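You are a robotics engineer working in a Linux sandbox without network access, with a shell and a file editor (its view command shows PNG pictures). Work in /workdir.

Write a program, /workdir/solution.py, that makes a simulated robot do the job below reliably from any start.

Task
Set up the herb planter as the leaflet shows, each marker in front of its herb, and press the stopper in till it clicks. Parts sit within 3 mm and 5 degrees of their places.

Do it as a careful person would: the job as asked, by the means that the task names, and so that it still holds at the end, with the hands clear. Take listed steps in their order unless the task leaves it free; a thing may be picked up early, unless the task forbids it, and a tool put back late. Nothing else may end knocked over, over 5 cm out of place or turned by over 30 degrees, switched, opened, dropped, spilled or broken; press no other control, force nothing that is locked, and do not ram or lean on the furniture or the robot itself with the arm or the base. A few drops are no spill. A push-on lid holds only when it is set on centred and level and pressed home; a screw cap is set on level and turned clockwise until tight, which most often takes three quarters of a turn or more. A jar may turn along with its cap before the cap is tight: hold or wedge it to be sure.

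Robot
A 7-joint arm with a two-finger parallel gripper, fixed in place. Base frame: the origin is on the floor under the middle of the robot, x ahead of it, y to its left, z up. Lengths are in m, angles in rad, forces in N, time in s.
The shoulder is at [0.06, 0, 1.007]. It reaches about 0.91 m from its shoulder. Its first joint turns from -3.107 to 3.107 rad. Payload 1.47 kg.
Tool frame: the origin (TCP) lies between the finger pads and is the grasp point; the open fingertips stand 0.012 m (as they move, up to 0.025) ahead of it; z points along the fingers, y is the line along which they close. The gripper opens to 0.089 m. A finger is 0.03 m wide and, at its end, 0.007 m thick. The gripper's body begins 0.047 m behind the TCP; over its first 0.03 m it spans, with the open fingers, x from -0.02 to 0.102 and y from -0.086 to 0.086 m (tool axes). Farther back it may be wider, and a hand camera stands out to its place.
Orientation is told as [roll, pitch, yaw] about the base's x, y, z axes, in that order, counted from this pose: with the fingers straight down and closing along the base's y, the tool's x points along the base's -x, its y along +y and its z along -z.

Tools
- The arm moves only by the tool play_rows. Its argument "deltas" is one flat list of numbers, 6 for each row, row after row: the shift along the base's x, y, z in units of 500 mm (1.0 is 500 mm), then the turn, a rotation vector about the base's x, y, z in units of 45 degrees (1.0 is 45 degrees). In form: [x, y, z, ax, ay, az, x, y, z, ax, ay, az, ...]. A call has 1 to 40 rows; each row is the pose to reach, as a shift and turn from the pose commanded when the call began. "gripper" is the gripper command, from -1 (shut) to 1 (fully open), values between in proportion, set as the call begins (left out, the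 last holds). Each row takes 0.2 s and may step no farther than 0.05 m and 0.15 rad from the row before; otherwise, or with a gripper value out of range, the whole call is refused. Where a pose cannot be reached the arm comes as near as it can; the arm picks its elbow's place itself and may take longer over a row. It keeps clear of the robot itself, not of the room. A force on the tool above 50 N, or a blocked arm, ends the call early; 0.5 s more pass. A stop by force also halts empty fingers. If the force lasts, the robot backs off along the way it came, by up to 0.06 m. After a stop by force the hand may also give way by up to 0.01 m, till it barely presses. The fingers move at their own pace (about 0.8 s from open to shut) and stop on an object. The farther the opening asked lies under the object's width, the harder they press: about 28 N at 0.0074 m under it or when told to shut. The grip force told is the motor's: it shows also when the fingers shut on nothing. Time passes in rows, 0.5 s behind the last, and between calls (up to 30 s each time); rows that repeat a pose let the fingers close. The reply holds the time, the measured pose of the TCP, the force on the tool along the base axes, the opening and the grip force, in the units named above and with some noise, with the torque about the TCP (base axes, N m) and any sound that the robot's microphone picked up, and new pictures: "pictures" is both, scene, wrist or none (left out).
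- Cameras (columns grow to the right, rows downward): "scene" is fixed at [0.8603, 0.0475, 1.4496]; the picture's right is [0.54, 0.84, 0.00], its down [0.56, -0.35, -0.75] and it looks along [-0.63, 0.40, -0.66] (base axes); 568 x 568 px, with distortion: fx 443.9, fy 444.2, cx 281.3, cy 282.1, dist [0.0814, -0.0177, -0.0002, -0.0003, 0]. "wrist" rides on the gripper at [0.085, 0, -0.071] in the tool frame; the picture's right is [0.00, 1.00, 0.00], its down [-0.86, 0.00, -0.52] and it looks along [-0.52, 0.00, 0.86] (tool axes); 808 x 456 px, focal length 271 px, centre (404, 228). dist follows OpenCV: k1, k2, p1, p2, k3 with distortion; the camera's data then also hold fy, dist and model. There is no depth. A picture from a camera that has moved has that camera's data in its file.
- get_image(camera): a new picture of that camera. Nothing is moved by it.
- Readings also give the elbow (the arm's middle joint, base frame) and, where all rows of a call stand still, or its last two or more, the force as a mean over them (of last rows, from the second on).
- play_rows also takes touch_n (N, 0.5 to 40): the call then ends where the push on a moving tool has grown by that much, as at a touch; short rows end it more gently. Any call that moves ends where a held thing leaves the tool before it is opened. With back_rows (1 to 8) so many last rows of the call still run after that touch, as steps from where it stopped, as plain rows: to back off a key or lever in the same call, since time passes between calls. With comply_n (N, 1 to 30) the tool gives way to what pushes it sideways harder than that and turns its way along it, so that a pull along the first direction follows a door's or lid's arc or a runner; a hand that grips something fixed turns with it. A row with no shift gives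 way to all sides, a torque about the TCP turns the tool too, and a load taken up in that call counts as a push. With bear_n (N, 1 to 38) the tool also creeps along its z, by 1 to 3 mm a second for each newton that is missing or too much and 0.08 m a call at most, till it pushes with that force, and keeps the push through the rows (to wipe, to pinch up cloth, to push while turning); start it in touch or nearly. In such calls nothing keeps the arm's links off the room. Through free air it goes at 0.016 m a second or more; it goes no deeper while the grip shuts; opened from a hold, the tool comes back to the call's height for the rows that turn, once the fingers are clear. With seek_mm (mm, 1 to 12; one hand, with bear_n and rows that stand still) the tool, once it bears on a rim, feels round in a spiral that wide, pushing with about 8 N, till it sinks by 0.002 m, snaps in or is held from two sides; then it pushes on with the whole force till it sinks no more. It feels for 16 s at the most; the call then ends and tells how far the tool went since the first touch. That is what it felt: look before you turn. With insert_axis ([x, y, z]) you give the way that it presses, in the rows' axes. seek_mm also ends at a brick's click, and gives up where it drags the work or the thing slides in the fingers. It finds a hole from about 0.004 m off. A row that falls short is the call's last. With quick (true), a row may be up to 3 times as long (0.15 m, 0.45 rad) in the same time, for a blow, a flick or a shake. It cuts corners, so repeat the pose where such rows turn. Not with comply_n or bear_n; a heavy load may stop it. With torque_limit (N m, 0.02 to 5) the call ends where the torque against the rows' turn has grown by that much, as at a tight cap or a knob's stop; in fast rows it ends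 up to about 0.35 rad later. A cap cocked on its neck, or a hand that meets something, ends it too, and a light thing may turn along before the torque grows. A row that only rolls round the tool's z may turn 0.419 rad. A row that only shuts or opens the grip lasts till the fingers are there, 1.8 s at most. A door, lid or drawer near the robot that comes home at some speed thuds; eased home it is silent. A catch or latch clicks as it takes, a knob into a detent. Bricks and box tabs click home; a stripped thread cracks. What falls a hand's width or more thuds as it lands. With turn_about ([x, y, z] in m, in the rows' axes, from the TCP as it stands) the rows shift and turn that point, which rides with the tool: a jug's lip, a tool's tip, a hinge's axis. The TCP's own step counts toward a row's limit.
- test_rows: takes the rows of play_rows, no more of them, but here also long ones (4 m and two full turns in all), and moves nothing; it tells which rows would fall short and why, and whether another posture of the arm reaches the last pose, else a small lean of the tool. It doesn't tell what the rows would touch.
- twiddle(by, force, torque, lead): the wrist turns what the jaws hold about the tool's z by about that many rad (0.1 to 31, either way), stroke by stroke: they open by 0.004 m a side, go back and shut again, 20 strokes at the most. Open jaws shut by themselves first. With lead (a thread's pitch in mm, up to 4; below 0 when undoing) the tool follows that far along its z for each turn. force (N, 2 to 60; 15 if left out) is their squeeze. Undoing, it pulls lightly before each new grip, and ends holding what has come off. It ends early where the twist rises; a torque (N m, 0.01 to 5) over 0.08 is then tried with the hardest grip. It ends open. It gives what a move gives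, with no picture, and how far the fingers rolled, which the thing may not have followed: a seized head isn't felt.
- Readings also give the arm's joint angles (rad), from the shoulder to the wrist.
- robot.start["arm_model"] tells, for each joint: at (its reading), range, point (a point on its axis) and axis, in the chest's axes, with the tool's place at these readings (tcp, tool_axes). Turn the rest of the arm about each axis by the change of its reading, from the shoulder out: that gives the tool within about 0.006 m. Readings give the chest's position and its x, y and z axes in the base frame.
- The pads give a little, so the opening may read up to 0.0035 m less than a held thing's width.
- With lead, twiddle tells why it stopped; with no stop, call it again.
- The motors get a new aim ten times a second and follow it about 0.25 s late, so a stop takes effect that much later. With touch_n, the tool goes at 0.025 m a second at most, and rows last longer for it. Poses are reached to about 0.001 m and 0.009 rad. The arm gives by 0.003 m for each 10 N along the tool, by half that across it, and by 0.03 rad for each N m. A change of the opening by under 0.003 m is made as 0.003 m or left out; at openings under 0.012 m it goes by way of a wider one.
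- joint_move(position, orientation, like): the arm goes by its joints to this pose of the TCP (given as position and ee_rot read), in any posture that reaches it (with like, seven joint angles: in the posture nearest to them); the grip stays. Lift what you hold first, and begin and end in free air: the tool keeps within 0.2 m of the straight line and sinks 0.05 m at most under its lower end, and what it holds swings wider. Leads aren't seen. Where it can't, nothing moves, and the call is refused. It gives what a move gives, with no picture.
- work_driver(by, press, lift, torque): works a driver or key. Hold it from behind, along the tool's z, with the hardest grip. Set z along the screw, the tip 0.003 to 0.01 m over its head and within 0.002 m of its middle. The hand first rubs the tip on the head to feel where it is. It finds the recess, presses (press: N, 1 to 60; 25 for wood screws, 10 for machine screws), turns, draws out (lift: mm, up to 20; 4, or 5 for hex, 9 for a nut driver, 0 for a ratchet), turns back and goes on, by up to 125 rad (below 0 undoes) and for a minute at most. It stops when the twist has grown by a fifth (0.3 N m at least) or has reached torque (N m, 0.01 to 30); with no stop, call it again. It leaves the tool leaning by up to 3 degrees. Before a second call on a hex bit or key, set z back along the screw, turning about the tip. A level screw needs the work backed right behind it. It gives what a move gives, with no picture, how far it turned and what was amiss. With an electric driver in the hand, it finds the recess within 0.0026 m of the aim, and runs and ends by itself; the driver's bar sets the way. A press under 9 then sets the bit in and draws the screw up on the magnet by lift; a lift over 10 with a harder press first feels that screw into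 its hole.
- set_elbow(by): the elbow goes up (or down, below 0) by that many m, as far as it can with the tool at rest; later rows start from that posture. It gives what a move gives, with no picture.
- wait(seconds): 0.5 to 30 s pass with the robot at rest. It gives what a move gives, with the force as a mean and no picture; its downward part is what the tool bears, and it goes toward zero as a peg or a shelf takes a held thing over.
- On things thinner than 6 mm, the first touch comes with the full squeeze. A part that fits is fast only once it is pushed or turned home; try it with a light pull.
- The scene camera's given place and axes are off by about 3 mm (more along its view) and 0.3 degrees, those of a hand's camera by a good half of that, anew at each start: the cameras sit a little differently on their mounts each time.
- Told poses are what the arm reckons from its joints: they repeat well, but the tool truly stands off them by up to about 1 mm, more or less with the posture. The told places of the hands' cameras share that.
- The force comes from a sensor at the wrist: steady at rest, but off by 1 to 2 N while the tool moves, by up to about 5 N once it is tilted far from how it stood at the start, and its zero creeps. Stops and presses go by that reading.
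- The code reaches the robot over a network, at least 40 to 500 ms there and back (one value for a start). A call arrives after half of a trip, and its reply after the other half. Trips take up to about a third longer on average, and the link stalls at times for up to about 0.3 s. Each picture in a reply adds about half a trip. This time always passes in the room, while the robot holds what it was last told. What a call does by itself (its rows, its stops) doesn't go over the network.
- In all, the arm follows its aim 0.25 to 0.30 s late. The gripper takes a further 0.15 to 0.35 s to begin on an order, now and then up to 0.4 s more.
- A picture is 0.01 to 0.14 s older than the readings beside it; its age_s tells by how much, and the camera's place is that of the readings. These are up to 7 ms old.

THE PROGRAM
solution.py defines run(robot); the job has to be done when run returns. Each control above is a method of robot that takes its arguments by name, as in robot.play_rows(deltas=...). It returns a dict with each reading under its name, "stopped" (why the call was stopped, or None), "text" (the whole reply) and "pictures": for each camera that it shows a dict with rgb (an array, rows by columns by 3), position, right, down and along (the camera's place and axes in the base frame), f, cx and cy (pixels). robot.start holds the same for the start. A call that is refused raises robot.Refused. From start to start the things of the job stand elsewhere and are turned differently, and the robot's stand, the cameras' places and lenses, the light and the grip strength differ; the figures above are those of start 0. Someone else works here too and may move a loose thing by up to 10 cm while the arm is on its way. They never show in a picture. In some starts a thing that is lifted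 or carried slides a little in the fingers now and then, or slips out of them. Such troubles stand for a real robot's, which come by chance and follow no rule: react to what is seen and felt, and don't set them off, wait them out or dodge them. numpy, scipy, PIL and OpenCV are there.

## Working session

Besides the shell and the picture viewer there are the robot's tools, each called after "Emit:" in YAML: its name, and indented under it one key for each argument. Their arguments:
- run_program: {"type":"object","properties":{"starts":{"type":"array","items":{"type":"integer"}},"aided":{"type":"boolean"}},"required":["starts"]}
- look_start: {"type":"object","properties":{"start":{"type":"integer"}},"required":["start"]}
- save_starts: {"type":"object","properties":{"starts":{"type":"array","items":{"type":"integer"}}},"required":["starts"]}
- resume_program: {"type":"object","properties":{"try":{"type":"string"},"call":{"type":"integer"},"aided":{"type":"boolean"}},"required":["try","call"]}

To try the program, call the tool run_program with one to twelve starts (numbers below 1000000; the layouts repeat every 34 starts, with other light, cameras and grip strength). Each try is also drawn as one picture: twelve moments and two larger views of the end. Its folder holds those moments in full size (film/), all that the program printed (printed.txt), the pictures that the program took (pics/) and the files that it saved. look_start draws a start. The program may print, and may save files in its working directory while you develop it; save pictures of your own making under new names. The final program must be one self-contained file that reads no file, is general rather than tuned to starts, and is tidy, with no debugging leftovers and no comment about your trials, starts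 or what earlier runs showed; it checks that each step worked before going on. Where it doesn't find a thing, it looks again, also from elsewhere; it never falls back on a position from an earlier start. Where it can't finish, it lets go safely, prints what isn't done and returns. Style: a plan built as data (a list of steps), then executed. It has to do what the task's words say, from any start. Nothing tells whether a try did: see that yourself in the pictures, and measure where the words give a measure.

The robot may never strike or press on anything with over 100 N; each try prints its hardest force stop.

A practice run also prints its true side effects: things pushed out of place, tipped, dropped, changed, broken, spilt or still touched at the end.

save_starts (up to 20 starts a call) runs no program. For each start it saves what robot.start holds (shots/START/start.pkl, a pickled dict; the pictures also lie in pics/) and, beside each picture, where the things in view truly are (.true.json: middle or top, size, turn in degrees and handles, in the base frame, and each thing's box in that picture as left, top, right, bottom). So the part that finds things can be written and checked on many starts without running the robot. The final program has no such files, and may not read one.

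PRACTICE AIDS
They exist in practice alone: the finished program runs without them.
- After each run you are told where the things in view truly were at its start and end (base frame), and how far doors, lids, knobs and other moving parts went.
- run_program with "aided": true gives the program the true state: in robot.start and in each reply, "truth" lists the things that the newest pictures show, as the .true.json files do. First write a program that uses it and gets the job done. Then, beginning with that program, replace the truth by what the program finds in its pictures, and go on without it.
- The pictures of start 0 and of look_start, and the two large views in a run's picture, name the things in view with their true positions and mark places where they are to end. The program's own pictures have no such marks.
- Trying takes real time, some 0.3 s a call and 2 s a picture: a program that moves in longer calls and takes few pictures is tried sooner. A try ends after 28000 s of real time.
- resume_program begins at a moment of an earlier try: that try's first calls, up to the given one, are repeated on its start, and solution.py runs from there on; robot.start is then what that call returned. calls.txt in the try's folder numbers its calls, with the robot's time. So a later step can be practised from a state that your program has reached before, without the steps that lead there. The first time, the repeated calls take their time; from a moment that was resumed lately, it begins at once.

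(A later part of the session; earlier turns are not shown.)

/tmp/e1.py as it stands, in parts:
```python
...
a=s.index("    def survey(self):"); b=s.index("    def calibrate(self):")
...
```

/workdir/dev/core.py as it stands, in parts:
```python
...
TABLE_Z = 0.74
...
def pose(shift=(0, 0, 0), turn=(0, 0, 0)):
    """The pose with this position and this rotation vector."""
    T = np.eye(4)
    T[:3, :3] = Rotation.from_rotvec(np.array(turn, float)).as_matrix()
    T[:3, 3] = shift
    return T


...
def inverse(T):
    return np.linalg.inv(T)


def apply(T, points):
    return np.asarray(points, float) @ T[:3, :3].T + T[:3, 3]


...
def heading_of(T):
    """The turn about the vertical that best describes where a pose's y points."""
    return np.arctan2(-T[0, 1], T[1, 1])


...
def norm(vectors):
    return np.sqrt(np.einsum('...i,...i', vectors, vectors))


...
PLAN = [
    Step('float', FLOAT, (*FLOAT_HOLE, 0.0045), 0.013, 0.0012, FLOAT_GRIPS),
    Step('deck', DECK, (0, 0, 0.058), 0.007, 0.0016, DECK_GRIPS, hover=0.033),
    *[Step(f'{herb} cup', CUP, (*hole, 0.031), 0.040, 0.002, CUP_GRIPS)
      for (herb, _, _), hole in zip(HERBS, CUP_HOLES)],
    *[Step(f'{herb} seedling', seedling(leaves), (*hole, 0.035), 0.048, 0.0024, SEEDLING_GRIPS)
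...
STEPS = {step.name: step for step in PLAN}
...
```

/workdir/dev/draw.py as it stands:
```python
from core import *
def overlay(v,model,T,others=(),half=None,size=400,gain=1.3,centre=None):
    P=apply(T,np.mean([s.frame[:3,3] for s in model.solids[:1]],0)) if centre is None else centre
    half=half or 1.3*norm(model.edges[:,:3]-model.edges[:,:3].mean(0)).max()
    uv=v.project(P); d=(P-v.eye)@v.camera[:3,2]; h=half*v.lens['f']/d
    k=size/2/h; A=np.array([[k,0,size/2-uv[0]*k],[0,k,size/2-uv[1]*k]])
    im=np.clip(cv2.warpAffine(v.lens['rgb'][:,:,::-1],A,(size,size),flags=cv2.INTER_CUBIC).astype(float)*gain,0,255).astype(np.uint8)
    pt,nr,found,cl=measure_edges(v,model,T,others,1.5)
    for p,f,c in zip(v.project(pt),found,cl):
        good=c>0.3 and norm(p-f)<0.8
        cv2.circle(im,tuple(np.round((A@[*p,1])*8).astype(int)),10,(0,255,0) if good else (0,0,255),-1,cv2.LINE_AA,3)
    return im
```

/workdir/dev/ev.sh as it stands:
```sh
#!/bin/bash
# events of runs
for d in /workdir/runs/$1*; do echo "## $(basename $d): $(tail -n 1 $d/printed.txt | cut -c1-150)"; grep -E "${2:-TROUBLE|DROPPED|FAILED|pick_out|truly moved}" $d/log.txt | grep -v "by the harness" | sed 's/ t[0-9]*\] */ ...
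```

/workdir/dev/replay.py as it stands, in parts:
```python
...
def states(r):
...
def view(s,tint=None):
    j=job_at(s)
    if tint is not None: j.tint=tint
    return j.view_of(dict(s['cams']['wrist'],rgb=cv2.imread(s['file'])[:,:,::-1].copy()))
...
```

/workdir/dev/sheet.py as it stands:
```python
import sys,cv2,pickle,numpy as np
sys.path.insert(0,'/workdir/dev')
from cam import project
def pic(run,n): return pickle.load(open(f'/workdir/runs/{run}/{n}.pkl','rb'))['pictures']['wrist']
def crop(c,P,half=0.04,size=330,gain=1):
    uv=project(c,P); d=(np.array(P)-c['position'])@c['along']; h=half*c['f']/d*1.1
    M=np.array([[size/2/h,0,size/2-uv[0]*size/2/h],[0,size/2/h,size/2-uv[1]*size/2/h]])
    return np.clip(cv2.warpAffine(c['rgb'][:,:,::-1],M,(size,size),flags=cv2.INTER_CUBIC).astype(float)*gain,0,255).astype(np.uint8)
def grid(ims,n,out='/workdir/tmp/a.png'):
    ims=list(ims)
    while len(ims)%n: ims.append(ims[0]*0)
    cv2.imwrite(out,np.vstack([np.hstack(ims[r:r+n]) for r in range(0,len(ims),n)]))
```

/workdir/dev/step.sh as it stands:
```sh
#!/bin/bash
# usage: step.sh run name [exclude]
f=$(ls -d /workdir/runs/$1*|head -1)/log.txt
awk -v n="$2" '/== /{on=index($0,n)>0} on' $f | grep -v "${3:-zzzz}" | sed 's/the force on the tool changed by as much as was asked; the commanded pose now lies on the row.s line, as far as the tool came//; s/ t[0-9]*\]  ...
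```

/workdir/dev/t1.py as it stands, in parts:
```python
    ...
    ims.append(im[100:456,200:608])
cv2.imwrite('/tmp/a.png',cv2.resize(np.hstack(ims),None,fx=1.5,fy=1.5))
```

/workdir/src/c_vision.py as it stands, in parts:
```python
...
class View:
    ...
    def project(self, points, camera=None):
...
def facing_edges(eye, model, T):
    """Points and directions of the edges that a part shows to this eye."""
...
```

```bash
cd /workdir && dev/ev.sh 029 && cat > dev/margin.py <<'E'
from replay import *
TN = {'float': 'water level float', 'deck': 'planter deck', 'rosemary seedling': 'rosemary seedling', 'basil seedling': 'purple basil seedling',
       'thyme seedling': 'golden thyme seedling', 'stopper': 'filler stopper', 'planter': 'green herb planter'}
print('run      ',' '.join('%-9s'%s.name[:3+6*0]+'' for s in PLAN))
for r in sys.argv[1:]:
  for d in sorted(glob.glob('/workdir/runs/%s*'%r)):
    if not os.path.exists(d+'/states.pkl'): continue
    S=states(d); last={}
    if len(S)<5 or not S[-1]['truth']: continue
    for s in S[-4:]:
        for n in {t['name'] for t in s['truth']}: 
            new=[t for t in s['truth'] if t['name']==n]
            if len(new)>=len(last.get(n,[])): last[n]=new
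    if 'green herb planter' not in last: continue
    p=last['green herb planter'][0]; Pl=pose((*p['centre'][:2],TABLE_Z),(0,0,np.radians(p['yaw']))); out=[]
    for st in PLAN:
        n='planting cup' if st.name.endswith('cup') else TN.get(st.name,st.name)
        if n not in last: out.append('   -     '); continue
        c=[(apply(inverse(Pl),np.array(t['centre']))[:2]-st.seat[:2])*1000 for t in last[n]]; k=int(np.argmin([norm(x) for x in c])); t=last[n][k]
        ex='/%.1f'%((t['yaw']-p['yaw']+90)%180-90) if st.model.symmetry else '/t%.0f'%t['tilt']
        out.append('%-9s'%('%.1f%s'%(norm(c[k]),ex)))
    print(os.path.basename(d)[:3],os.path.basename(d)[9:].ljust(4),' '.join(out))
print(last['planter deck'])
E
dev/py dev/margin.py 019 020 021 022 023 025 026
```

```text
## 029_start119: The herb planter is set up.
## 029_start120: The herb planter is set up.
## 029_start121: The herb planter is set up.
## 029_start122: The herb planter is set up.
## 029_start123: The herb planter is set up.
[c209 p71] TROUBLE the thyme seedling is not in its seat ['run', 'persist', 'complete']
[c224 p77] pick_out ('thyme seedling', True, '[491.5 410.1 857.3] h-161.3 l70.9') 22.6s
## 029_start125: The herb planter is set up.
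## 029_start126: The herb planter is set up.
[c172 p57] TROUBLE the rosemary seedling is not in its seat ['run', 'persist', 'complete']
[c185 p63] pick_out ('rosemary seedling', True, '[429. 444. 748.9] h59.3 l32.4') 19.1s
run       flo       dec       ros       bas       thy       ros       bas       thy       ros       bas       thy       fil       sto      
019 102  1.5/t0    0.0/0.0   0.7/t0    1.2/t0    0.2/t0    0.5/t0    1.6/t0    0.2/t0    1.1/0.0   1.1/0.0   1.2/-1.0  0.7/t0    0.7/t0   
019 105  0.8/t0    0.0/0.0   1.4/t0    0.3/t0    0.9/t0    1.5/t0    1.3/t0    1.0/t0    1.6/0.0   1.0/1.0   0.5/1.0   0.9/t0    0.9/t0   
019 106  1.4/t0    0.0/0.0   0.7/t0    0.8/t0    1.0/t0    0.7/t0    0.7/t0    1.0/t0    0.8/0.0   1.0/0.0   1.1/-1.0  1.3/t0    1.3/t0   
019 107  1.1/t0    1.0/0.0   1.1/t0    0.8/t0    0.7/t0    1.5/t0    1.5/t0    0.7/t0    1.7/0.0   1.5/0.0   1.1/0.0   1.2/t0    1.2/t0   
019 108  0.8/t0    0.0/0.0   1.4/t0    0.8/t0    1.3/t0    1.4/t0    0.3/t0    1.3/t0    0.7/0.0   1.0/0.0   0.3/1.0   1.2/t0    1.2/t0   
019 110  0.5/t0    0.0/0.0   0.5/t0    0.4/t0    0.1/t0    0.7/t0    0.7/t0    0.1/t0    0.5/0.0   0.2/0.0   0.5/1.0   0.4/t0    0.4/t0   
020 111  0.6/t0    1.0/0.0   1.7/t0    69.5/t0   1.9/t0    1.2/t0    0.8/t0    321.5/t0  375.8/68.0 1.5/0.0   1.1/0.0   1.5/t0    1.5/t0   
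020 112  1.3/t0    127.1/-3.0 150.1/t0  204.6/t0  266.4/t0  250.9/t0  317.5/t0  336.6/t0  411.3/79.0 337.1/79.0 263.8/79.0 130.2/t0  145.1/t0 
020 113  0.9/t0    0.0/0.0   0.8/t0    0.7/t0    0.5/t0    0.8/t0    1.0/t0    0.5/t0    700.5/-22.0 241.2/-88.0 1.0/0.0   1.2/t0    1.2/t0   
020 114  1.0/t0    1.0/0.0   0.8/t0    70.8/t0   140.8/t0  177.1/t0  187.5/t0  285.7/t0  446.6/-75.0 385.8/-75.0 310.3/-75.0 233.3/t0  107.2/t0 
021 138  0.8/t0    1.0/0.0   1.7/t0    1.6/t0    2.0/t0    0.7/t0    1.6/t0    1.0/t0    0.7/0.0   1.4/1.0   1.0/1.0   1.1/t0    1.1/t0   
021 142  0.7/t0    1.0/0.0   0.4/t0    0.8/t0    0.3/t0    0.6/t0    0.8/t0    0.3/t0    1.0/-1.0  1.0/1.0   1.3/1.0   0.3/t0    0.3/t0   
021 144  0.5/t0    1.0/0.0   0.7/t0    0.8/t0    1.4/t0    1.5/t0    1.0/t0    2.2/t0    0.9/1.0   2.1/0.0   1.3/0.0   1.1/t0    1.1/t0   
021 152  571.9/t2  187.4/15.0 389.2/t0  319.7/t0  250.6/t0  505.4/t0  336.2/t0  249.2/t0  245.8/83.0 367.6/83.0 393.3/83.0 517.7/t0  310.7/t0 
021 162  0.0/t0    1.0/0.0   1.0/t0    1.0/t0    1.4/t0    1.0/t0    0.0/t0    1.0/t0    1.0/1.0   1.4/1.0   1.4/0.0   2.2/t0    2.2/t0   
021 166  0.3/t0    1.0/0.0   0.5/t0    2.0/t0    1.4/t0    1.4/t0    2.0/t0    0.5/t0    439.7/36.0 395.8/57.0 435.0/57.0 365.9/t0  362.4/t0 
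022 170  0.1/t0    1.0/0.0   1.4/t0    1.6/t0    1.1/t0    1.4/t0    1.6/t0    1.1/t0    1.1/0.0   1.1/1.0   1.2/0.0   0.7/t0    0.7/t0   
022 171  1.0/t0    1.4/0.0   2.2/t0    1.4/t0    1.0/t0    3.2/t0    1.4/t0    2.2/t0    2.2/0.0   1.0/1.0   1.4/1.0   1.0/t0    1.0/t0   
022 173  0.5/t0    1.4/0.0   0.8/t0    1.3/t0    2.3/t0    0.8/t0    2.4/t0    0.9/t0    367.5/82.0 309.9/82.0 228.7/82.0 140.8/t0  169.6/t0 
022 182  1.0/t0    0.0/0.0   0.9/t0    1.2/t0    1.3/t0    0.9/t0    0.2/t0    0.9/t0    0.9/0.0   0.6/0.0   0.4/0.0   1.2/t0    1.2/t0   
022 186  0.9/t0    1.0/0.0   1.7/t0    1.8/t0    2.4/t0    1.7/t0    3.1/t0    2.0/t0    2.5/1.0   2.7/0.0   1.9/1.0   2.0/t0    2.0/t0   
022 200  0.3/t0    1.0/0.0   2.2/t0    0.3/t0    1.0/t0    3.0/t0    0.3/t0    0.8/t0    318.2/57.0 395.9/57.0 435.0/57.0 365.9/t0  362.4/t0 
023 173  1.6/t0    1.0/0.0   1.0/t0    1.7/t0    1.8/t0    1.0/t0    2.3/t0    1.9/t0    1.4/1.0   1.2/1.0   1.9/0.0   2.1/t0    2.1/t0   
023 181  1.1/t0    1.0/0.0   1.3/t0    0.5/t0    1.3/t0    1.3/t0    1.9/t0    1.3/t0    0.8/0.0   0.9/-1.0  1.0/0.0   1.2/t0    1.2/t0   
023 192  0.7/t0    0.0/0.0   1.5/t0    1.4/t0    0.5/t0    2.1/t0    1.5/t0    1.3/t0    0.4/0.0   0.3/0.0   0.9/0.0   0.8/t0    0.8/t0   
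023 198  0.5/t0    0.0/0.0   0.7/t0    0.6/t0    0.3/t0    1.2/t0    0.5/t0    0.3/t0    0.7/0.0   0.6/-1.0  0.6/-1.0  1.3/t0    1.3/t0   
023 200  0.3/t0    1.0/0.0   0.8/t0    1.4/t0    1.0/t0    1.0/t0    2.3/t0    1.0/t0    1.0/0.0   0.4/0.0   1.0/1.0   1.1/t0    1.1/t0   
023 201  0.0/t0    0.0/0.0   1.0/t0    1.4/t0    0.0/t0    1.4/t0    0.0/t0    1.0/t0    0.0/1.0   1.0/0.0   1.4/0.0   2.0/t0    2.0/t0   
025 177  118.8/t90 0.0/0.0   0.5/t0    1.2/t0    0.1/t0    0.5/t0    0.9/t0    0.9/t0    0.5/1.0   1.0/0.0   0.4/0.0   0.9/t0    0.9/t0   
025 179  0.6/t0    1.0/0.0   2.0/t0    1.1/t0    0.9/t0    1.1/t0    0.2/t0    0.9/t0    0.5/0.0   0.8/0.0   1.3/-1.0  1.6/t0    1.6/t0   
025 180  1.3/t0    0.0/0.0   0.5/t0    0.6/t0    70.2/t0   250.9/t0  277.3/t90 336.6/t0  411.3/79.0 337.1/79.0 263.8/79.0 130.2/t0  145.1/t0 
025 183  0.2/t0    1.0/0.0   0.5/t0    0.7/t0    1.6/t0    0.5/t0    1.2/t0    1.9/t0    0.2/0.0   1.7/0.0   0.8/-1.0  0.8/t0    0.8/t0   
026 205  0.0/t0    1.4/0.0   0.0/t0    1.4/t0    2.8/t0    1.0/t0    1.4/t0    2.2/t0    301.3/-54.0 327.2/-58.0 0.0/0.0   2.2/t0    2.2/t0   
026 213  1.0/t0    0.0/0.0   1.1/t0    1.0/t0    0.6/t0    0.8/t0    0.2/t0    0.5/t0    0.5/0.0   0.8/0.0   0.1/1.0   0.7/t0    0.7/t0   
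026 220  2.2/t0    1.4/1.0   1.6/t0    1.4/t0    1.4/t0    1.6/t0    1.5/t0    1.7/t0    1.5/1.0   0.9/0.0   1.0/0.0   1.6/t0    247.3/t180
026 236  1.7/t0    1.0/0.0   1.9/t0    1.0/t0    0.7/t0    1.4/t0    1.0/t0    1.6/t0    0.6/1.0   1.0/0.0   0.5/0.0   0.7/t0    0.7/t0   
[{'name': 'planter deck', 'centre': [0.511, -0.022, 0.815], 'size': [0.27, 0.115, 0.034], 'yaw': -88.0, 'tilt': 0, 'foot_top_z': [0.798, 0.832]}]
```

```bash
cd /workdir && cat > dev/margin2.py <<'E'
from replay import *
import re
for r in sys.argv[1:]:
  for d in sorted(glob.glob('/workdir/runs/%s*'%r)):
    S=states(d)[2:]
    k=next(i for i,s in enumerate(S) if 'deck' in s['fitted'])
    before=S[k-1]['planter']; after=[s['planter'] for s in S[k+1:]]
    e=[inverse(before)@a for a in after]
    xy=np.array([T[:2,3] for T in e])*1000; h=np.degrees([heading_of(T) for T in e])
    M=pose((*np.median(xy,0)/1000,0),(0,0,np.radians(np.median(h))))
    f=S[-1]['fitted']; out=[]
    for st in PLAN[2:]:
        rel=f[st.name][:2,3]-st.seat[:2]; tot=(M@f[st.name])[:2,3]-st.seat[:2]
        out.append('%.1f/%.1f'%(norm(rel)*1000,norm(tot)*1000))
    print(d[-3:],'deck',np.median(xy,0),'%.2f'%np.median(h),'sd',xy.std(0),'|',' '.join(out))
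E
dev/py dev/margin2.py 028 029
```

```text
109 deck [-0.29 -0.37] 0.19 sd [0.22 0.46] | 1.3/1.4 0.8/1.3 0.3/0.4 0.4/0.4 0.5/0.5 0.5/0.5 0.5/1.0 0.3/0.2 0.3/0.1 0.3/0.3 0.5/0.6
115 deck [0.09 0.23] 0.03 sd [0.29 0.31] | 0.6/0.8 1.7/1.5 1.3/1.5 0.1/0.1 0.9/0.7 0.9/1.0 0.0/0.2 0.3/0.5 0.2/0.5 0.3/0.4 0.5/0.8
116 deck [-0.19 -0.14] -0.04 sd [0.1  0.18] | 1.1/1.3 1.3/1.5 1.5/1.4 0.7/0.8 0.6/0.7 0.9/0.9 0.2/0.3 0.3/0.5 0.3/0.3 0.5/0.3 0.5/0.2
117 deck [-0.12  0.45] -0.06 sd [0.18 0.21] | 1.9/2.4 1.0/1.2 0.6/0.9 0.8/0.9 0.6/0.4 0.4/0.4 0.4/0.9 0.3/0.6 0.3/0.6 0.5/0.9 0.9/1.3
145 deck [0.82 0.19] 0.09 sd [0.32 0.32] | 1.2/1.2 1.2/2.0 1.2/2.0 1.0/0.9 0.1/0.9 0.7/1.5 0.4/1.3 0.3/1.1 0.7/1.6 0.6/1.5 0.4/1.2
146 deck [0.56 0.19] 0.09 sd [0.21 0.23] | 1.2/0.9 1.3/1.7 1.0/1.6 1.0/1.0 0.9/1.1 0.0/0.6 0.3/0.9 0.4/0.4 0.6/1.3 0.8/1.4 0.9/1.6
119 deck [1.52 0.21] 0.16 sd [0.44 0.24] | 1.6/0.2 0.8/2.0 1.6/1.6 0.6/1.5 0.7/1.5 1.0/1.0 0.2/1.5 0.2/1.6 0.4/1.4 0.5/2.0 0.4/2.0
120 deck [ 0.52 -0.5 ] 0.01 sd [0.27 0.28] | 1.0/0.3 1.0/0.9 1.4/2.0 0.5/0.5 0.4/1.1 0.1/0.7 0.4/0.9 0.3/0.6 0.3/0.9 0.5/0.7 0.8/1.1
121 deck [ 0.59 -0.09] 0.30 sd [0.39 0.21] | 1.1/0.5 0.3/0.5 1.3/1.9 0.6/0.7 0.9/1.2 0.4/0.9 0.2/0.8 0.4/0.4 0.3/0.8 0.5/1.4 0.4/1.2
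122 deck [-0.13  0.35] -0.10 sd [0.24 0.25] | 0.9/1.4 0.3/0.7 1.4/1.3 1.0/1.4 0.5/0.9 1.0/1.2 0.4/0.9 0.2/0.6 0.5/0.9 0.6/0.7 0.5/0.6
123 deck [0.36 0.97] -0.01 sd [0.44 0.76] | 1.1/2.0 0.9/0.8 1.5/2.1 0.7/0.8 0.5/1.2 0.4/0.7 0.3/1.3 0.4/1.2 0.4/1.4 0.6/1.2 0.6/1.6
125 deck [0.62 0.8 ] 0.13 sd [0.4  0.31] | 1.4/1.3 1.2/2.0 0.9/1.8 0.5/1.3 0.2/0.8 1.1/1.8 0.3/1.1 0.4/1.4 0.4/1.5 0.2/1.4 0.5/1.7
126 deck [0.23 0.31] -0.06 sd [0.36 0.48] | 1.4/1.7 1.3/1.7 1.4/1.5 1.1/1.5 0.3/0.2 0.4/0.6 0.3/0.8 0.3/0.6 0.6/0.7 0.4/0.6 0.5/0.8
```

```bash
cd /workdir && W=200 dev/step.sh 029_start123 "thyme seedling" | head -50;  W=200 dev/step.sh 029_start126 "rosemary seedling" | head -40
```

```text
[c177 p60] == thyme seedling
[c177 p60] choose_grasp ('thyme seedling', 'best_seat', 0.036, 0.056, '[ 84.7 545.5 806.5] h-0.0 l0.0', [0.55, 1.53, 0.81, -1.62, 0.0, -0.0, 0.0], '[-0. 0. 66.5] r[ 0. 180. 0.]') 3.9s
[c178 p60] set_opening (0.055999999999999994, 0.0564) 3.4s
[c179 p60] travel ('[ 84.7 545.5 878.9] h-0.0 l0.0', ([0.82, 0.46, 0.81, 1.86, -0.4, 0.99, -1.34], 1.2531)) 3.5s
[c180 p61] fit thyme seedling 1 q0.19 n34 [ 84.3 546.4 740. ] h-0.2 d [-0.5 0.9 0. ] r[ 0. 0. -0.2] 
[c180 p61] fit thyme seedling 1 q1.00 n33 [ 81.1 541.6 740. ] h0.0 d [-3.6 -3.9 0. ] r[0. 0. 0.] 
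[c182 p61] lower ('72.8', 4, '[ 80.8 541.8 806.7] h0.2 l0.3', [-0.2, -0.1, 0.9]) 3.2s
[c183 p61] set_opening (0, 0.0355) 1.4s
[c184 p62] fit thyme seedling 1 q0.90 n36 [ 81.2 541.4 740. ] h0.1 d [ 0. -0.2 0. ] r[ 0. -0. 0.1] 
[c187 p62] travel ('[510.6 333.8 923.4] h105.3 l0.3', ([0.73, 0.34, -0.11, 1.73, 0.04, 1.08, 1.92], 1.2661)) 24.4s
[c188 p63] fit thyme seedling 1 q0.61 n31 [510.9 334. 858.3] h105.3 l0.2 d [-0. -0. -0.] r[-0. 0. 0.] 
[c188 p63] fit thyme seedling 1 q0.53 n31 [510.9 334. 857.9] h105.3 l0.2 d [-0. -0. -0.3] r[-0. 0. 0.] 
[c188 p63] fit thyme seedling 1 q0.55 n32 [510.9 334. 853.8] h105.3 l0.2 d [-0. 0. -1.5] r[-0. 0. 0.] 
[c188 p63] fit thyme seedling 1 q0.59 n32 [510.9 334. 853.8] h105.3 l0.2 d [ 0. -0. 1.5] r[-0. 0. 0.] 
[c188 p63] fit thyme seedling 1 q0.56 n34 [510.9 334. 848.9] h105.3 l0.2 d [ 0. -0. 0.7] r[-0. -0. 0.] 
[c188 p63] fit thyme seedling 1 q0.52 n36 [510.9 334. 843.8] h105.3 l0.2 d [-0. 0. -0.5] r[-0. 0. 0.] 
[c188 p63] fit thyme seedling 1 q0.46 n38 [510.9 334. 836.6] h105.3 l0.2 d [-0. -0. -2.6] r[-0. 0. -0.] 
[c188 p63] fit thyme seedling 1 q0.48 n38 [510.9 334. 836.4] h105.3 l0.2 d [ 0. -0. 3.2] r[-0. -0. -0.] 
[c188 p63] fit deck 1 q1.00 n123 [471.1 357.4 798.1] h-44.8 d [0.3 0.8 0.1] r[ 0. -0. -0.] 
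[c188 p63] fit deck 1 q1.00 n123 [471.1 357.4 798.1] h-44.8 d [0.3 0.8 0.1] r[ 0. -0. -0.] 
[c190 p64] fit thyme seedling 1 q0.37 n33 [509.1 335.2 826.9] h105.7 l0.7 d [0. 0. 0.] r[ 0. 0. -0.] 
[c190 p64] fit thyme seedling 1 q0.37 n32 [509.1 335.2 829. ] h105.7 l0.7 d [0. 0. 2.1] r[ 0. -0. 0.] 
[c190 p64] fit thyme seedling 1 q0.46 n23 [509.1 335.2 822.6] h105.7 l0.7 d [-0. 0. -1.3] r[ 0. -0. 0.] 
[c190 p64] fit thyme seedling 1 q0.49 n20 [509.1 335.2 820.1] h105.7 l0.7 d [-0. -0. -0.8] r[ 0. -0. -0.] 
[c190 p64] fit thyme seedling 1 q0.35 n20 [509.1 335.2 815.9] h105.7 l0.7 d [-0. -0. -1.] r[ 0. -0. -0.] 
[c190 p64] fit thyme seedling 1 q0.56 n18 [509.1 335.2 814. ] h105.7 l0.7 d [0. 0. 1.1] r[0. 0. 0.] 
[c190 p64] fit thyme seedling 1 q0.46 n18 [509.1 335.2 808.3] h105.7 l0.7 d [0. 0. 0.3] r[0. 0. 0.] 
[c190 p64] fit thyme seedling 1 q0.44 n18 [509.1 335.2 806.3] h105.7 l0.7 d [0. 0. 4.4] r[ 0. -0. -0.] 
[c190 p64] fit thyme seedling 1 q0.39 n32 [509.6 333. 829.2] h105.7 l2.6 d [-2.3 0.1 2.3] r[ 0. 3. -0.] 
[c190 p64] fit thyme seedling 1 q0.43 n34 [509.6 333.5 822.8] h105.7 l1.5 d [-1.7 -0. -1.1] r[-0. 1.9 -0. ] 
[c190 p64] fit thyme seedling 1 q0.66 n20 [507.9 339.4 821.5] h105.7 l4.9 d [4.3 0. 0.5] r[ 0. -4.4 0. ] 
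[c190 p64] fit thyme seedling 1 q0.39 n19 [507.8 339.9 818. ] h105.7 l5.0 d [4.9 0. 1.1] r[ 0. -4.5 0. ] 
[c190 p64] fit thyme seedling 1 q0.39 n18 [507.7 339.6 813.8] h105.7 l4.5 d [4.6 0.1 0.9] r[ 0. -4. 0.] 
[c190 p64] fit thyme seedling 1 q0.50 n17 [507.5 340.6 808.3] h105.7 l5.1 d [5.6 0.1 0.3] r[ 0. -4.6 0. ] 
[c190 p64] fit thyme seedling 1 q0.62 n18 [507.5 340.9 804.9] h105.7 l4.7 d [ 5.9 -0. 3. ] r[-0. -4.3 0. ] 
[c190 p64] SLID thyme seedling [ -0.1 -0.1 -12.9] r[0. 0. 0.]
[c190 p64] fit deck 1 q1.00 n120 [471.6 359. 798.2] h-44.8 d [-0.9 1.5 0.2] r[ 0. -0. -0.] 
[c190 p64] fit deck 1 q1.00 n120 [471.6 359. 798.2] h-44.8 d [-0.9 1.5 0.2] r[ 0. -0. -0.] 
[c192 p65] fit thyme seedling 1 q0.36 n36 [514. 334.8 826.7] h104.8 l0.5 d [0. 0. 0.] r[-0. -0. 0.] 
[c192 p65] fit thyme seedling 1 q0.40 n36 [514. 334.8 827.1] h104.8 l0.5 d [0. 0. 0.4] r[ 0. -0. -0.] 
[c192 p65] fit thyme seedling 1 q0.32 n23 [514. 334.8 818.4] h104.8 l0.5 d [ 0. 0.1 -5.3] r[ 0. -0. -0.] 
[c192 p65] fit thyme seedling 1 q0.40 n23 [514. 334.8 817.7] h104.8 l0.5 d [ 0. 0. -3.] r[ 0. -0. -0.] 
[c192 p65] fit thyme seedling 1 q0.41 n23 [514. 334.8 817.6] h104.8 l0.5 d [-0. -0. 0.8] r[ 0. -0. -0.] 
[c192 p65] fit thyme seedling 1 q0.40 n23 [514. 334.8 817.5] h104.8 l0.5 d [-0. -0. 4.8] r[ 0. -0. -0.] 
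[c192 p65] fit thyme seedling 1 q0.40 n20 [514. 334.8 806.1] h104.8 l0.5 d [ 0. 0. -1.6] r[ 0. -0. -0.] 
[c192 p65] fit thyme seedling 1 q0.45 n18 [514. 334.8 804.1] h104.8 l0.5 d [-0. -0. 2.4] r[ 0. -0. 0.] 
[c192 p65] fit thyme seedling 1 q0.44 n35 [513.8 335.5 827.2] h104.8 l0.7 d [0.7 0.1 0.4] r[ 0. -0.6 -0. ] 
[c192 p65] fit thyme seedling 1 q0.50 n38 [515. 330.6 824.4] h104.9 l4.2 d [-4.4 0.2 0.7] r[0.1 4. 0. ] 
[c192 p65] fit thyme seedling 1 q0.43 n23 [513.4 337. 818.1] h104.8 l2.0 d [ 2.2 0. -2.6] r[ 0. -2.1 -0. ] 
[c192 p65] fit thyme seedling 1 q0.45 n22 [512.7 339.8 817. ] h104.8 l3.9 d [ 5.2 -0. 0.3] r[ 0. -4. -0.] 
[c128 p44] == rosemary seedling
[c128 p44] choose_grasp ('rosemary seedling', 'best_seat', 0.036, 0.056, '[233.6 347.1 806.5] h-0.0 l0.0', [0.39, 1.11, 0.81, -2.03, 0.0, -0.0, 0.0], '[-0. 0. 66.5] r[ 0. 180. 0.]') 4.6s
[c129 p44] set_opening (0.055999999999999994, 0.0557) 3.8s
[c132 p44] travel ('[233.6 347.1 878.9] h-0.0 l0.0', ([0.92, -0.14, 0.19, 2.47, 0.03, 0.82, -2.06], 1.3039)) 10.0s
[c133 p45] fit rosemary seedling 1 q0.40 n35 [236.1 350. 740. ] h0.0 d [2.5 2.9 0. ] r[0. 0. 0.] 
[c133 p45] fit rosemary seedling 1 q1.00 n37 [240.2 351.1 740. ] h-0.2 d [6.6 3.9 0. ] r[ 0. 0. -0.2] 
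[c135 p45] lower ('72.7', 4, '[241.1 350.9 806.1] h0.1 l0.3', [0.0, -0.3, -0.3]) 3.1s
[c136 p45] set_opening (0, 0.0358) 2.2s
[c137 p46] fit rosemary seedling 1 q0.89 n36 [240. 350.6 740. ] h-0.4 d [-0.2 -0.5 0. ] r[-0. -0. -0.2] 
[c139 p46] travel ('[485.4 361.4 923.5] h-59.8 l0.2', ([0.78, 0.33, -0.08, 1.74, 0.03, 1.07, -1.42], 1.267)) 9.4s
[c140 p47] fit rosemary seedling 1 q0.32 n34 [485.1 362.2 856.5] h-60.0 l0.2 d [0. 0. 0.] r[ 0. 0. -0.] 
[c140 p47] fit rosemary seedling 1 q0.33 n33 [485.1 362.2 858.2] h-60.0 l0.2 d [0. 0. 1.7] r[ 0. -0. -0.] 
[c140 p47] fit rosemary seedling 1 q0.27 n35 [485.1 362.2 852.9] h-60.0 l0.2 d [-0. 0. -0.6] r[ 0. 0. -0.] 
[c140 p47] fit rosemary seedling 1 q0.44 n36 [485.1 362.2 849.5] h-60.0 l0.2 d [ 0. -0. -1.] r[ 0. -0. -0.] 
[c140 p47] fit rosemary seedling 1 q0.35 n38 [485.1 362.2 846.4] h-60.0 l0.2 d [ 0. 0. -0.1] r[ 0. -0. -0.] 
[c140 p47] fit rosemary seedling 1 q0.41 n37 [485.1 362.2 845.9] h-60.0 l0.2 d [-0. 0. 3.4] r[ 0. -0. -0.] 
[c140 p47] fit rosemary seedling 1 q0.29 n39 [485.1 362.2 836.4] h-60.0 l0.2 d [-0. 0. -1.1] r[ 0. 0. -0.] 
[c140 p47] fit rosemary seedling 1 q0.28 n41 [485.1 362.2 832.7] h-60.0 l0.2 d [-0. 0. 1.2] r[ 0. 0. -0.] 
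[c140 p47] fit rosemary seedling 1 q0.39 n34 [484.4 363.3 857.2] h-60.0 l1.7 d [-1.4 0. 0.8] r[-0. 1.5 -0. ] 
[c140 p47] fit rosemary seedling 1 q0.49 n35 [484.4 363.5 852.5] h-60.0 l1.7 d [-1.5 0.1 -1. ] r[ 0. 1.5 -0. ] 
[c140 p47] fit rosemary seedling 1 q0.45 n35 [484.4 363.4 852.2] h-60.0 l1.7 d [-1.4 0.1 1.7] r[ 0. 1.6 -0. ] 
[c140 p47] fit rosemary seedling 1 q0.47 n35 [486.1 360.3 846.3] h-60.0 l1.8 d [ 2.1 -0. -0.1] r[-0. -1.9 0. ] 
[c140 p47] fit rosemary seedling 1 q0.32 n36 [486.7 359.3 844.1] h-60.0 l2.7 d [3.3 0. 1.6] r[ 0. -2.8 0. ] 
[c140 p47] fit rosemary seedling 1 q0.32 n41 [482.4 366.6 836.8] h-60.0 l4.2 d [-5.1 -0.1 -0.7] r[-0. 4.1 -0. ] 
[c140 p47] fit rosemary seedling 1 q0.35 n42 [481.4 368.1 834.2] h-60.0 l5.6 d [-6.9 -0.2 2.7] r[-0.1 5.4 -0. ] 
[c140 p47] fit deck 1 q0.70 n64 [543.2 285.8 798.1] h-45.1 d [-0. -0.3 0.1] r[-0. 0. 0.] 
[c140 p47] fit deck 1 q0.70 n64 [543.2 285.8 798.1] h-45.1 d [-0. -0.3 0.1] r[-0. 0. 0.] 
[c140 p47] search deck 1 ['0.46 [535.4 291.9 798. ] h-47.0 l0.0', '0.27 [397.1 286.5 798. ] h-128.0 l0.0'] 0.3s
[c142 p48] fit rosemary seedling 1 q0.37 n34 [484.6 362.1 827.4] h-60.5 l0.4 d [-0. -0. 0.] r[-0. 0. -0.] 
[c142 p48] fit rosemary seedling 1 q0.39 n34 [484.6 362.1 826.5] h-60.5 l0.4 d [ 0. 0. -1.] r[-0. 0. -0.] 
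[c142 p48] fit rosemary seedling 1 q0.40 n35 [484.6 362.1 824.1] h-60.5 l0.4 d [ 0. 0. -0.3] r[ 0. -0. -0.] 
[c142 p48] fit rosemary seedling 1 q0.36 n22 [484.6 362.1 822.5] h-60.5 l0.4 d [-0. 0. 1.1] r[ 0. 0. -0.] 
[c142 p48] fit rosemary seedling 1 q0.31 n21 [484.6 362.1 816.2] h-60.5 l0.4 d [ 0. -0. -1.2] r[-0. -0. 0.] 
[c142 p48] fit rosemary seedling 1 q0.57 n21 [484.6 362.1 815.5] h-60.5 l0.4 d [-0. 0. 2.1] r[ 0. -0. -0.] 
[c142 p48] fit rosemary seedling 1 q0.54 n20 [484.6 362.1 811.5] h-60.5 l0.4 d [-0. 0. 3.1] r[-0. 0. -0.] 
[c142 p48] fit rosemary seedling 1 q0.45 n19 [484.6 362.1 800.8] h-60.5 l0.4 d [ 0. -0. -1.6] r[-0. 0. 0.] 
[c142 p48] fit rosemary seedling 1 q0.45 n34 [484.1 362.9 826.1] h-60.5 l1.5 d [-1. -0.1 -1.3] r[-0. 1.1 -0. ] 
[c142 p48] fit rosemary seedling 1 q0.44 n34 [484.3 362.5 824.9] h-60.5 l0.9 d [-0.6 -0. 0.5] r[-0. 0.6 -0. ] 
[c142 p48] fit rosemary seedling 1 q0.40 n22 [482.3 366. 820.9] h-60.5 l4.9 d [-4.6 -0.1 -0.5] r[-0.1 4.5 -0. ] 
[c142 p48] fit rosemary seedling 1 q0.50 n22 [481.2 368. 815.9] h-60.5 l6.5 d [-6.9 -0.1 -1.5] r[-0.1 6.2 -0. ] 
```

```bash
cd /workdir && W=160 dev/step.sh 029_start123 "thyme seedling" "   fit" | head -32;  W=160 dev/step.sh 029_start126 "rosemary seedling" "   fit" | head -50
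cat > dev/strip.py <<'E'
from replay import *
r=sys.argv[1]; S=states(r); ims=[]
for p in map(int,sys.argv[2:]):
    s=S[p]; v=view(s); im=cv2.imread(s['file'])
    im=np.clip(255*(im/255.)**0.7,0,255).astype(np.uint8)
    x0,y0=254,130; im=cv2.resize(im[y0:y0+260,x0:x0+300],None,fx=1.5,fy=1.5,interpolation=cv2.INTER_CUBIC)
    if s['load']:
        T=s['tool']@s['held']; m=STEPS[s['load']].model
        for x,y in (v.project(facing_edges(v.eye,m,T)[0])-(x0,y0))*1.5: cv2.circle(im,(int(x),int(y)),1,(0,255,0),-1)
    cv2.putText(im,'p%d w%.1f z%.0f'%(p,s['opening']*1000,s['tool'][2,3]*1000),(4,16),0,0.55,(0,255,255),1)
    ims.append(im)
while len(ims)%3: ims.append(0*ims[0])
cv2.imwrite('/tmp/a.png',np.vstack([np.hstack(ims[i:i+3]) for i in range(0,len(ims),3)]))
E
dev/py dev/strip.py 029_start123 62 63 64 65 66 67
```

```text
[c177 p60] == thyme seedling
[c177 p60] choose_grasp ('thyme seedling', 'best_seat', 0.036, 0.056, '[ 84.7 545.5 806.5] h-0.0 l0.0', [0.55, 1.53, 0.81, -1.62, 0.0, -0.0, 0.0], '[-0. 0. 66.5
[c178 p60] set_opening (0.055999999999999994, 0.0564) 3.4s
[c179 p60] travel ('[ 84.7 545.5 878.9] h-0.0 l0.0', ([0.82, 0.46, 0.81, 1.86, -0.4, 0.99, -1.34], 1.2531)) 3.5s
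[c182 p61] lower ('72.8', 4, '[ 80.8 541.8 806.7] h0.2 l0.3', [-0.2, -0.1, 0.9]) 3.2s
[c183 p61] set_opening (0, 0.0355) 1.4s
[c187 p62] travel ('[510.6 333.8 923.4] h105.3 l0.3', ([0.73, 0.34, -0.11, 1.73, 0.04, 1.08, 1.92], 1.2661)) 24.4s
[c190 p64] SLID thyme seedling [ -0.1 -0.1 -12.9] r[0. 0. 0.]
[c194 p66] SLID thyme seedling [ 0. -0. -25.3] r[-0. 0. 0.]
[c194 p66] line_up [ 0.5 -0. 26.3] r[0. 0.1 0.1] 22.6s
[c195 p66] stop: stopped in row 7: the force on the tool changed by as much as was asked [] F [0.3, 0.1, 0.4] w 0.0331 [512.2 335.4 892. ] h105.6 l0.2
[c195 p66] lower ('28.3', 5, '[512.2 335.4 892. ] h105.6 l0.2', [0.3, 0.1, 0.4]) 5.9s
[c198 p67] SLID thyme seedling [ -0.1 0.1 -20.6] r[-0. 0. 0.]
[c198 p67] line_up [ 0.5 -0.4 31.2] r[-0.1 -0.4 0.3] 4.0s
[c199 p67] lower ('33.2', 5, '[512.2 335.4 897.5] h105.6 l0.4', [0.0, 0.1, 0.4]) 6.0s
[c200 p67] set_opening (0.0421, 0.042) 1.8s
[c202 p68] inspect ('thyme seedling', False, 1, '[0. 0. 0.] r[ 0. 0. -0.]') 0.0s
[c203 p68] travel ('[506.1 458.9 910. ] h-164.2 l0.0', ([0.67, 0.64, 0.19, 1.32, -0.12, 1.19, 0.6], 1.2111)) 3.4s
[c204 p69] inspect ('thyme seedling', False, 2, '[0. 0. 0.] r[ 0. 0. -0.]') 0.1s
[c205 p69] travel ('[382.5 270.5 910. ] h-50.0 l0.0', ([0.36, -0.09, 0.33, 2.31, 0.04, 0.92, -1.61], 1.3029)) 3.6s
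[c206 p70] inspect ('thyme seedling', False, 3, '[0. 0. 0.] r[ 0. 0. -0.]') 0.0s
[c208 p70] travel ('[640.3 269.9 910. ] h144.9 l0.0', ([0.42, 0.64, 0.01, 1.31, -0.0, 1.2, 1.05], 1.2109)) 5.1s
[c209 p71] inspect ('thyme seedling', False, 4, '[0. 0. 0.] r[ 0. 0. -0.]') 0.1s
[c209 p71] TROUBLE the thyme seedling is not in its seat ['run', 'persist', 'complete']
[c210 p71] == thyme seedling
[c211 p71] travel ('[512.2 269.8 960. ] h150.8 l0.0', ([0.48, 0.19, 0.06, 1.83, -0.02, 1.12, 1.06], 1.2848)) 2.0s
[c214 p72] travel ('[512.2 334.8 960. ] h-23.5 l0.0', ([0.25, 0.34, 0.46, 1.66, -0.16, 1.17, -1.99], 1.267)) 5.5s
[c216 p73] travel ('[447.2 464.8 960. ] h-39.8 l0.0', ([0.53, 0.51, 0.46, 1.42, -0.23, 1.26, -1.44], 1.2401)) 1.9s
[c217 p74] search thyme seedling 3 ['0.00 [656.6 158.5 740. ] h-0.0 l0.0', '0.00 [626.6 211. 740. ] h-0.0 l0.0'] 0.1s
[c217 p74] search thyme seedling 3 ['0.22 [498.1 342.9 811. ] h-0.0 l0.0'] 0.0s
[c217 p74] search thyme seedling 3 ['0.09 [568.7 401. 759. ] h-14.1 l90.0', '0.05 [534.9 434.9 759. ] h-53.4 l90.0'] 1.3s
[c217 p74] search thyme seedling 3 ['0.67 [501.8 414.8 830. ] h2.8 l90.0'] 0.5s
[c128 p44] == rosemary seedling
[c128 p44] choose_grasp ('rosemary seedling', 'best_seat', 0.036, 0.056, '[233.6 347.1 806.5] h-0.0 l0.0', [0.39, 1.11, 0.81, -2.03, 0.0, -0.0, 0.0], '[-0. 0. 6
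[c129 p44] set_opening (0.055999999999999994, 0.0557) 3.8s
[c132 p44] travel ('[233.6 347.1 878.9] h-0.0 l0.0', ([0.92, -0.14, 0.19, 2.47, 0.03, 0.82, -2.06], 1.3039)) 10.0s
[c135 p45] lower ('72.7', 4, '[241.1 350.9 806.1] h0.1 l0.3', [0.0, -0.3, -0.3]) 3.1s
[c136 p45] set_opening (0, 0.0358) 2.2s
[c139 p46] travel ('[485.4 361.4 923.5] h-59.8 l0.2', ([0.78, 0.33, -0.08, 1.74, 0.03, 1.07, -1.42], 1.267)) 9.4s
[c140 p47] search deck 1 ['0.46 [535.4 291.9 798. ] h-47.0 l0.0', '0.27 [397.1 286.5 798. ] h-128.0 l0.0'] 0.3s
[c142 p48] SLID rosemary seedling [ 0.1 -0. -11.9] r[ 0. -0. -0.]
[c142 p48] line_up [-0.2 0.3 40.5] r[ 0.2 0.3 -0.3] 8.4s
[c143 p48] stop: stopped in row 6: the force on the tool changed by as much as was asked [] F [-0.2, 0.3, -0.6] w 0.0336 [484.9 361.4 880.5] h-59.9 l0.7
[c143 p48] lower ('42.5', 5, '[484.9 361.4 880.5] h-59.9 l0.7', [-0.2, 0.3, -0.6]) 7.0s
[c146 p49] search deck 1 ['0.34 [519.9 311.4 798. ] h-43.3 l0.0', '0.27 [388.6 300.1 798. ] h-145.9 l0.0'] 0.3s
[c146 p49] line_up [-0.5 -0.2 51.9] r[-0. 0. -0.2] 4.0s
[c147 p49] stop: stopped in row 8: the force on the tool changed by as much as was asked [] F [0.4, -0.2, -0.9] w 0.0336 [484.7 361.8 879.5] h-59.8 l0.0
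[c147 p49] lower ('53.9', 5, '[484.7 361.8 879.5] h-59.8 l0.0', [0.4, -0.2, -0.9]) 4.6s
[c150 p50] line_up [ 1. 0.6 52.2] r[-0.2 -0.1 -0.2] 4.0s
[c151 p50] stop: stopped in row 8: the force on the tool changed by as much as was asked [] F [0.0, 0.9, -0.1] w 0.0336 [485.5 361.4 880. ] h-59.7 l0.3
[c151 p50] lower ('54.2', 5, '[485.5 361.4 880. ] h-59.7 l0.3', [0.0, 0.9, -0.1]) 4.4s
[c154 p51] line_up [-0.3 1.3 51.9] r[-0.1 -0.1 -0.1] 4.1s
[c155 p51] stop: stopped in row 8: the force on the tool changed by as much as was asked [] F [0.1, 0.2, -0.3] w 0.0336 [486. 362.9 878.5] h-59.6 l0.1
[c155 p51] lower ('53.9', 5, '[486. 362.9 878.5] h-59.6 l0.1', [0.1, 0.2, -0.3]) 5.1s
[c158 p52] SLID rosemary seedling [ -0. -0.1 -13.6] r[-0. -0. 0.]
[c158 p52] line_up [-0.7 0.1 38.8] r[ 0.2 -0.1 0. ] 4.3s
[c159 p52] stop: stopped in row 10: the force on the tool changed by as much as was asked [] F [-0.3, 0.8, 0.3] w 0.0336 [484.2 362.9 877.5] h-59.6 l0.3
[c159 p52] lower ('40.8', 5, '[484.2 362.9 877.5] h-59.6 l0.3', [-0.3, 0.8, 0.3]) 5.4s
[c162 p53] SLID rosemary seedling [ -0.2 -0. -25.2] r[-0. 0. 0.]
[c162 p53] line_up [ 0.5 -1.3 26.8] r[ 0. -0.4 0.1] 4.0s
[c163 p53] lower ('28.8', 5, '[484.2 360. 890.7] h-59.6 l0.5', [0.2, 0.0, -0.7]) 3.4s
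[c164 p53] set_opening (0.0426, 0.0422) 2.5s
[c166 p54] inspect ('rosemary seedling', False, 1, '[-0. 0. 0.] r[ 0. 0. -0.]') 0.0s
[c167 p54] travel ('[549.5 231. 910. ] h-124.7 l0.0', ([0.62, 0.29, -0.2, 1.84, 0.07, 1.01, -0.57], 1.273)) 3.1s
[c168 p55] inspect ('rosemary seedling', False, 2, '[-0. 0. 0.] r[ 0. 0. -0.]') 0.1s
[c169 p55] travel ('[420. 231.1 910. ] h-27.3 l0.0', ([0.61, -0.07, -0.04, 2.29, -0.0, 0.92, -2.09], 1.3032)) 3.7s
[c170 p56] inspect ('rosemary seedling', False, 3, '[-0. 0. 0.] r[ 0. 0. -0.]') 0.1s
[c171 p56] travel ('[420. 490.6 910. ] h-66.3 l0.0', ([0.92, 0.52, 0.02, 1.49, -0.01, 1.13, -1.04], 1.2349)) 2.9s
[c172 p57] inspect ('rosemary seedling', False, 4, '[-0. 0. 0.] r[ 0. 0. -0.]') 0.1s
[c172 p57] TROUBLE the rosemary seedling is not in its seat ['run', 'persist', 'complete']
[c173 p57] == rosemary seedling
[c174 p57] travel ('[418.6 361. 960. ] h-74.8 l0.0', ([0.81, 0.13, -0.03, 1.9, 0.01, 1.11, -1.05], 1.2899)) 2.5s
[c176 p58] travel ('[548.6 231. 960. ] h-154.7 l0.0', ([0.73, 0.25, -0.32, 1.76, 0.09, 1.14, -0.06], 1.2779)) 3.1s
[c178 p59] travel ('[353.6 296. 960. ] h105.2 l0.0', ([0.94, -0.17, -0.14, 2.24, -0.02, 1.07, 2.12], 1.3049)) 4.5s
[c179 p60] search rosemary seedling 3 ['0.37 [463. 426.6 740. ] h-0.0 l0.0', '0.03 [412.4 432.2 740. ] h-0.0 l0.0'] 0.1s
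[c179 p60] search rosemary seedling 3 ['0.02 [463.5 384.7 811. ] h-0.0 l0.0'] 0.0s
[c179 p60] search rosemary seedling 3 ['0.50 [421.6 451.7 759. ] h59.1 l90.0', '0.35 [473.5 447.4 759. ] h-16.9 l90.0'] 0.8s
[c179 p60] search rosemary seedling 3 ['0.22 [446.8 449. 830. ] h-19.7 l90.0'] 0.5s
[c180 p60] travel ('[443. 503.9 889. ] h112.8 l0.0', ([0.99, 0.64, -0.1, 1.37, 0.07, 1.14, 2.05], 1.212)) 3.1s
[c182 p61] travel ('[372.3 558.6 889. ] h-149.2 l0.0', ([0.91, 0.67, 0.22, 1.34, -0.15, 1.15, 0.61], 1.205)) 3.7s
[c184 p62] travel ('[313. 373.9 889. ] h145.9 l0.0', ([0.88, 0.04, 0.09, 2.24, -0.01, 0.86, 1.58], 1.2979)) 2.8s
[c185 p63] identify rosemary seedling 3 [443. 438.9 759. ] q0.82 n123 [429. 444. 748.9] h59.3 l32.4 2s
```

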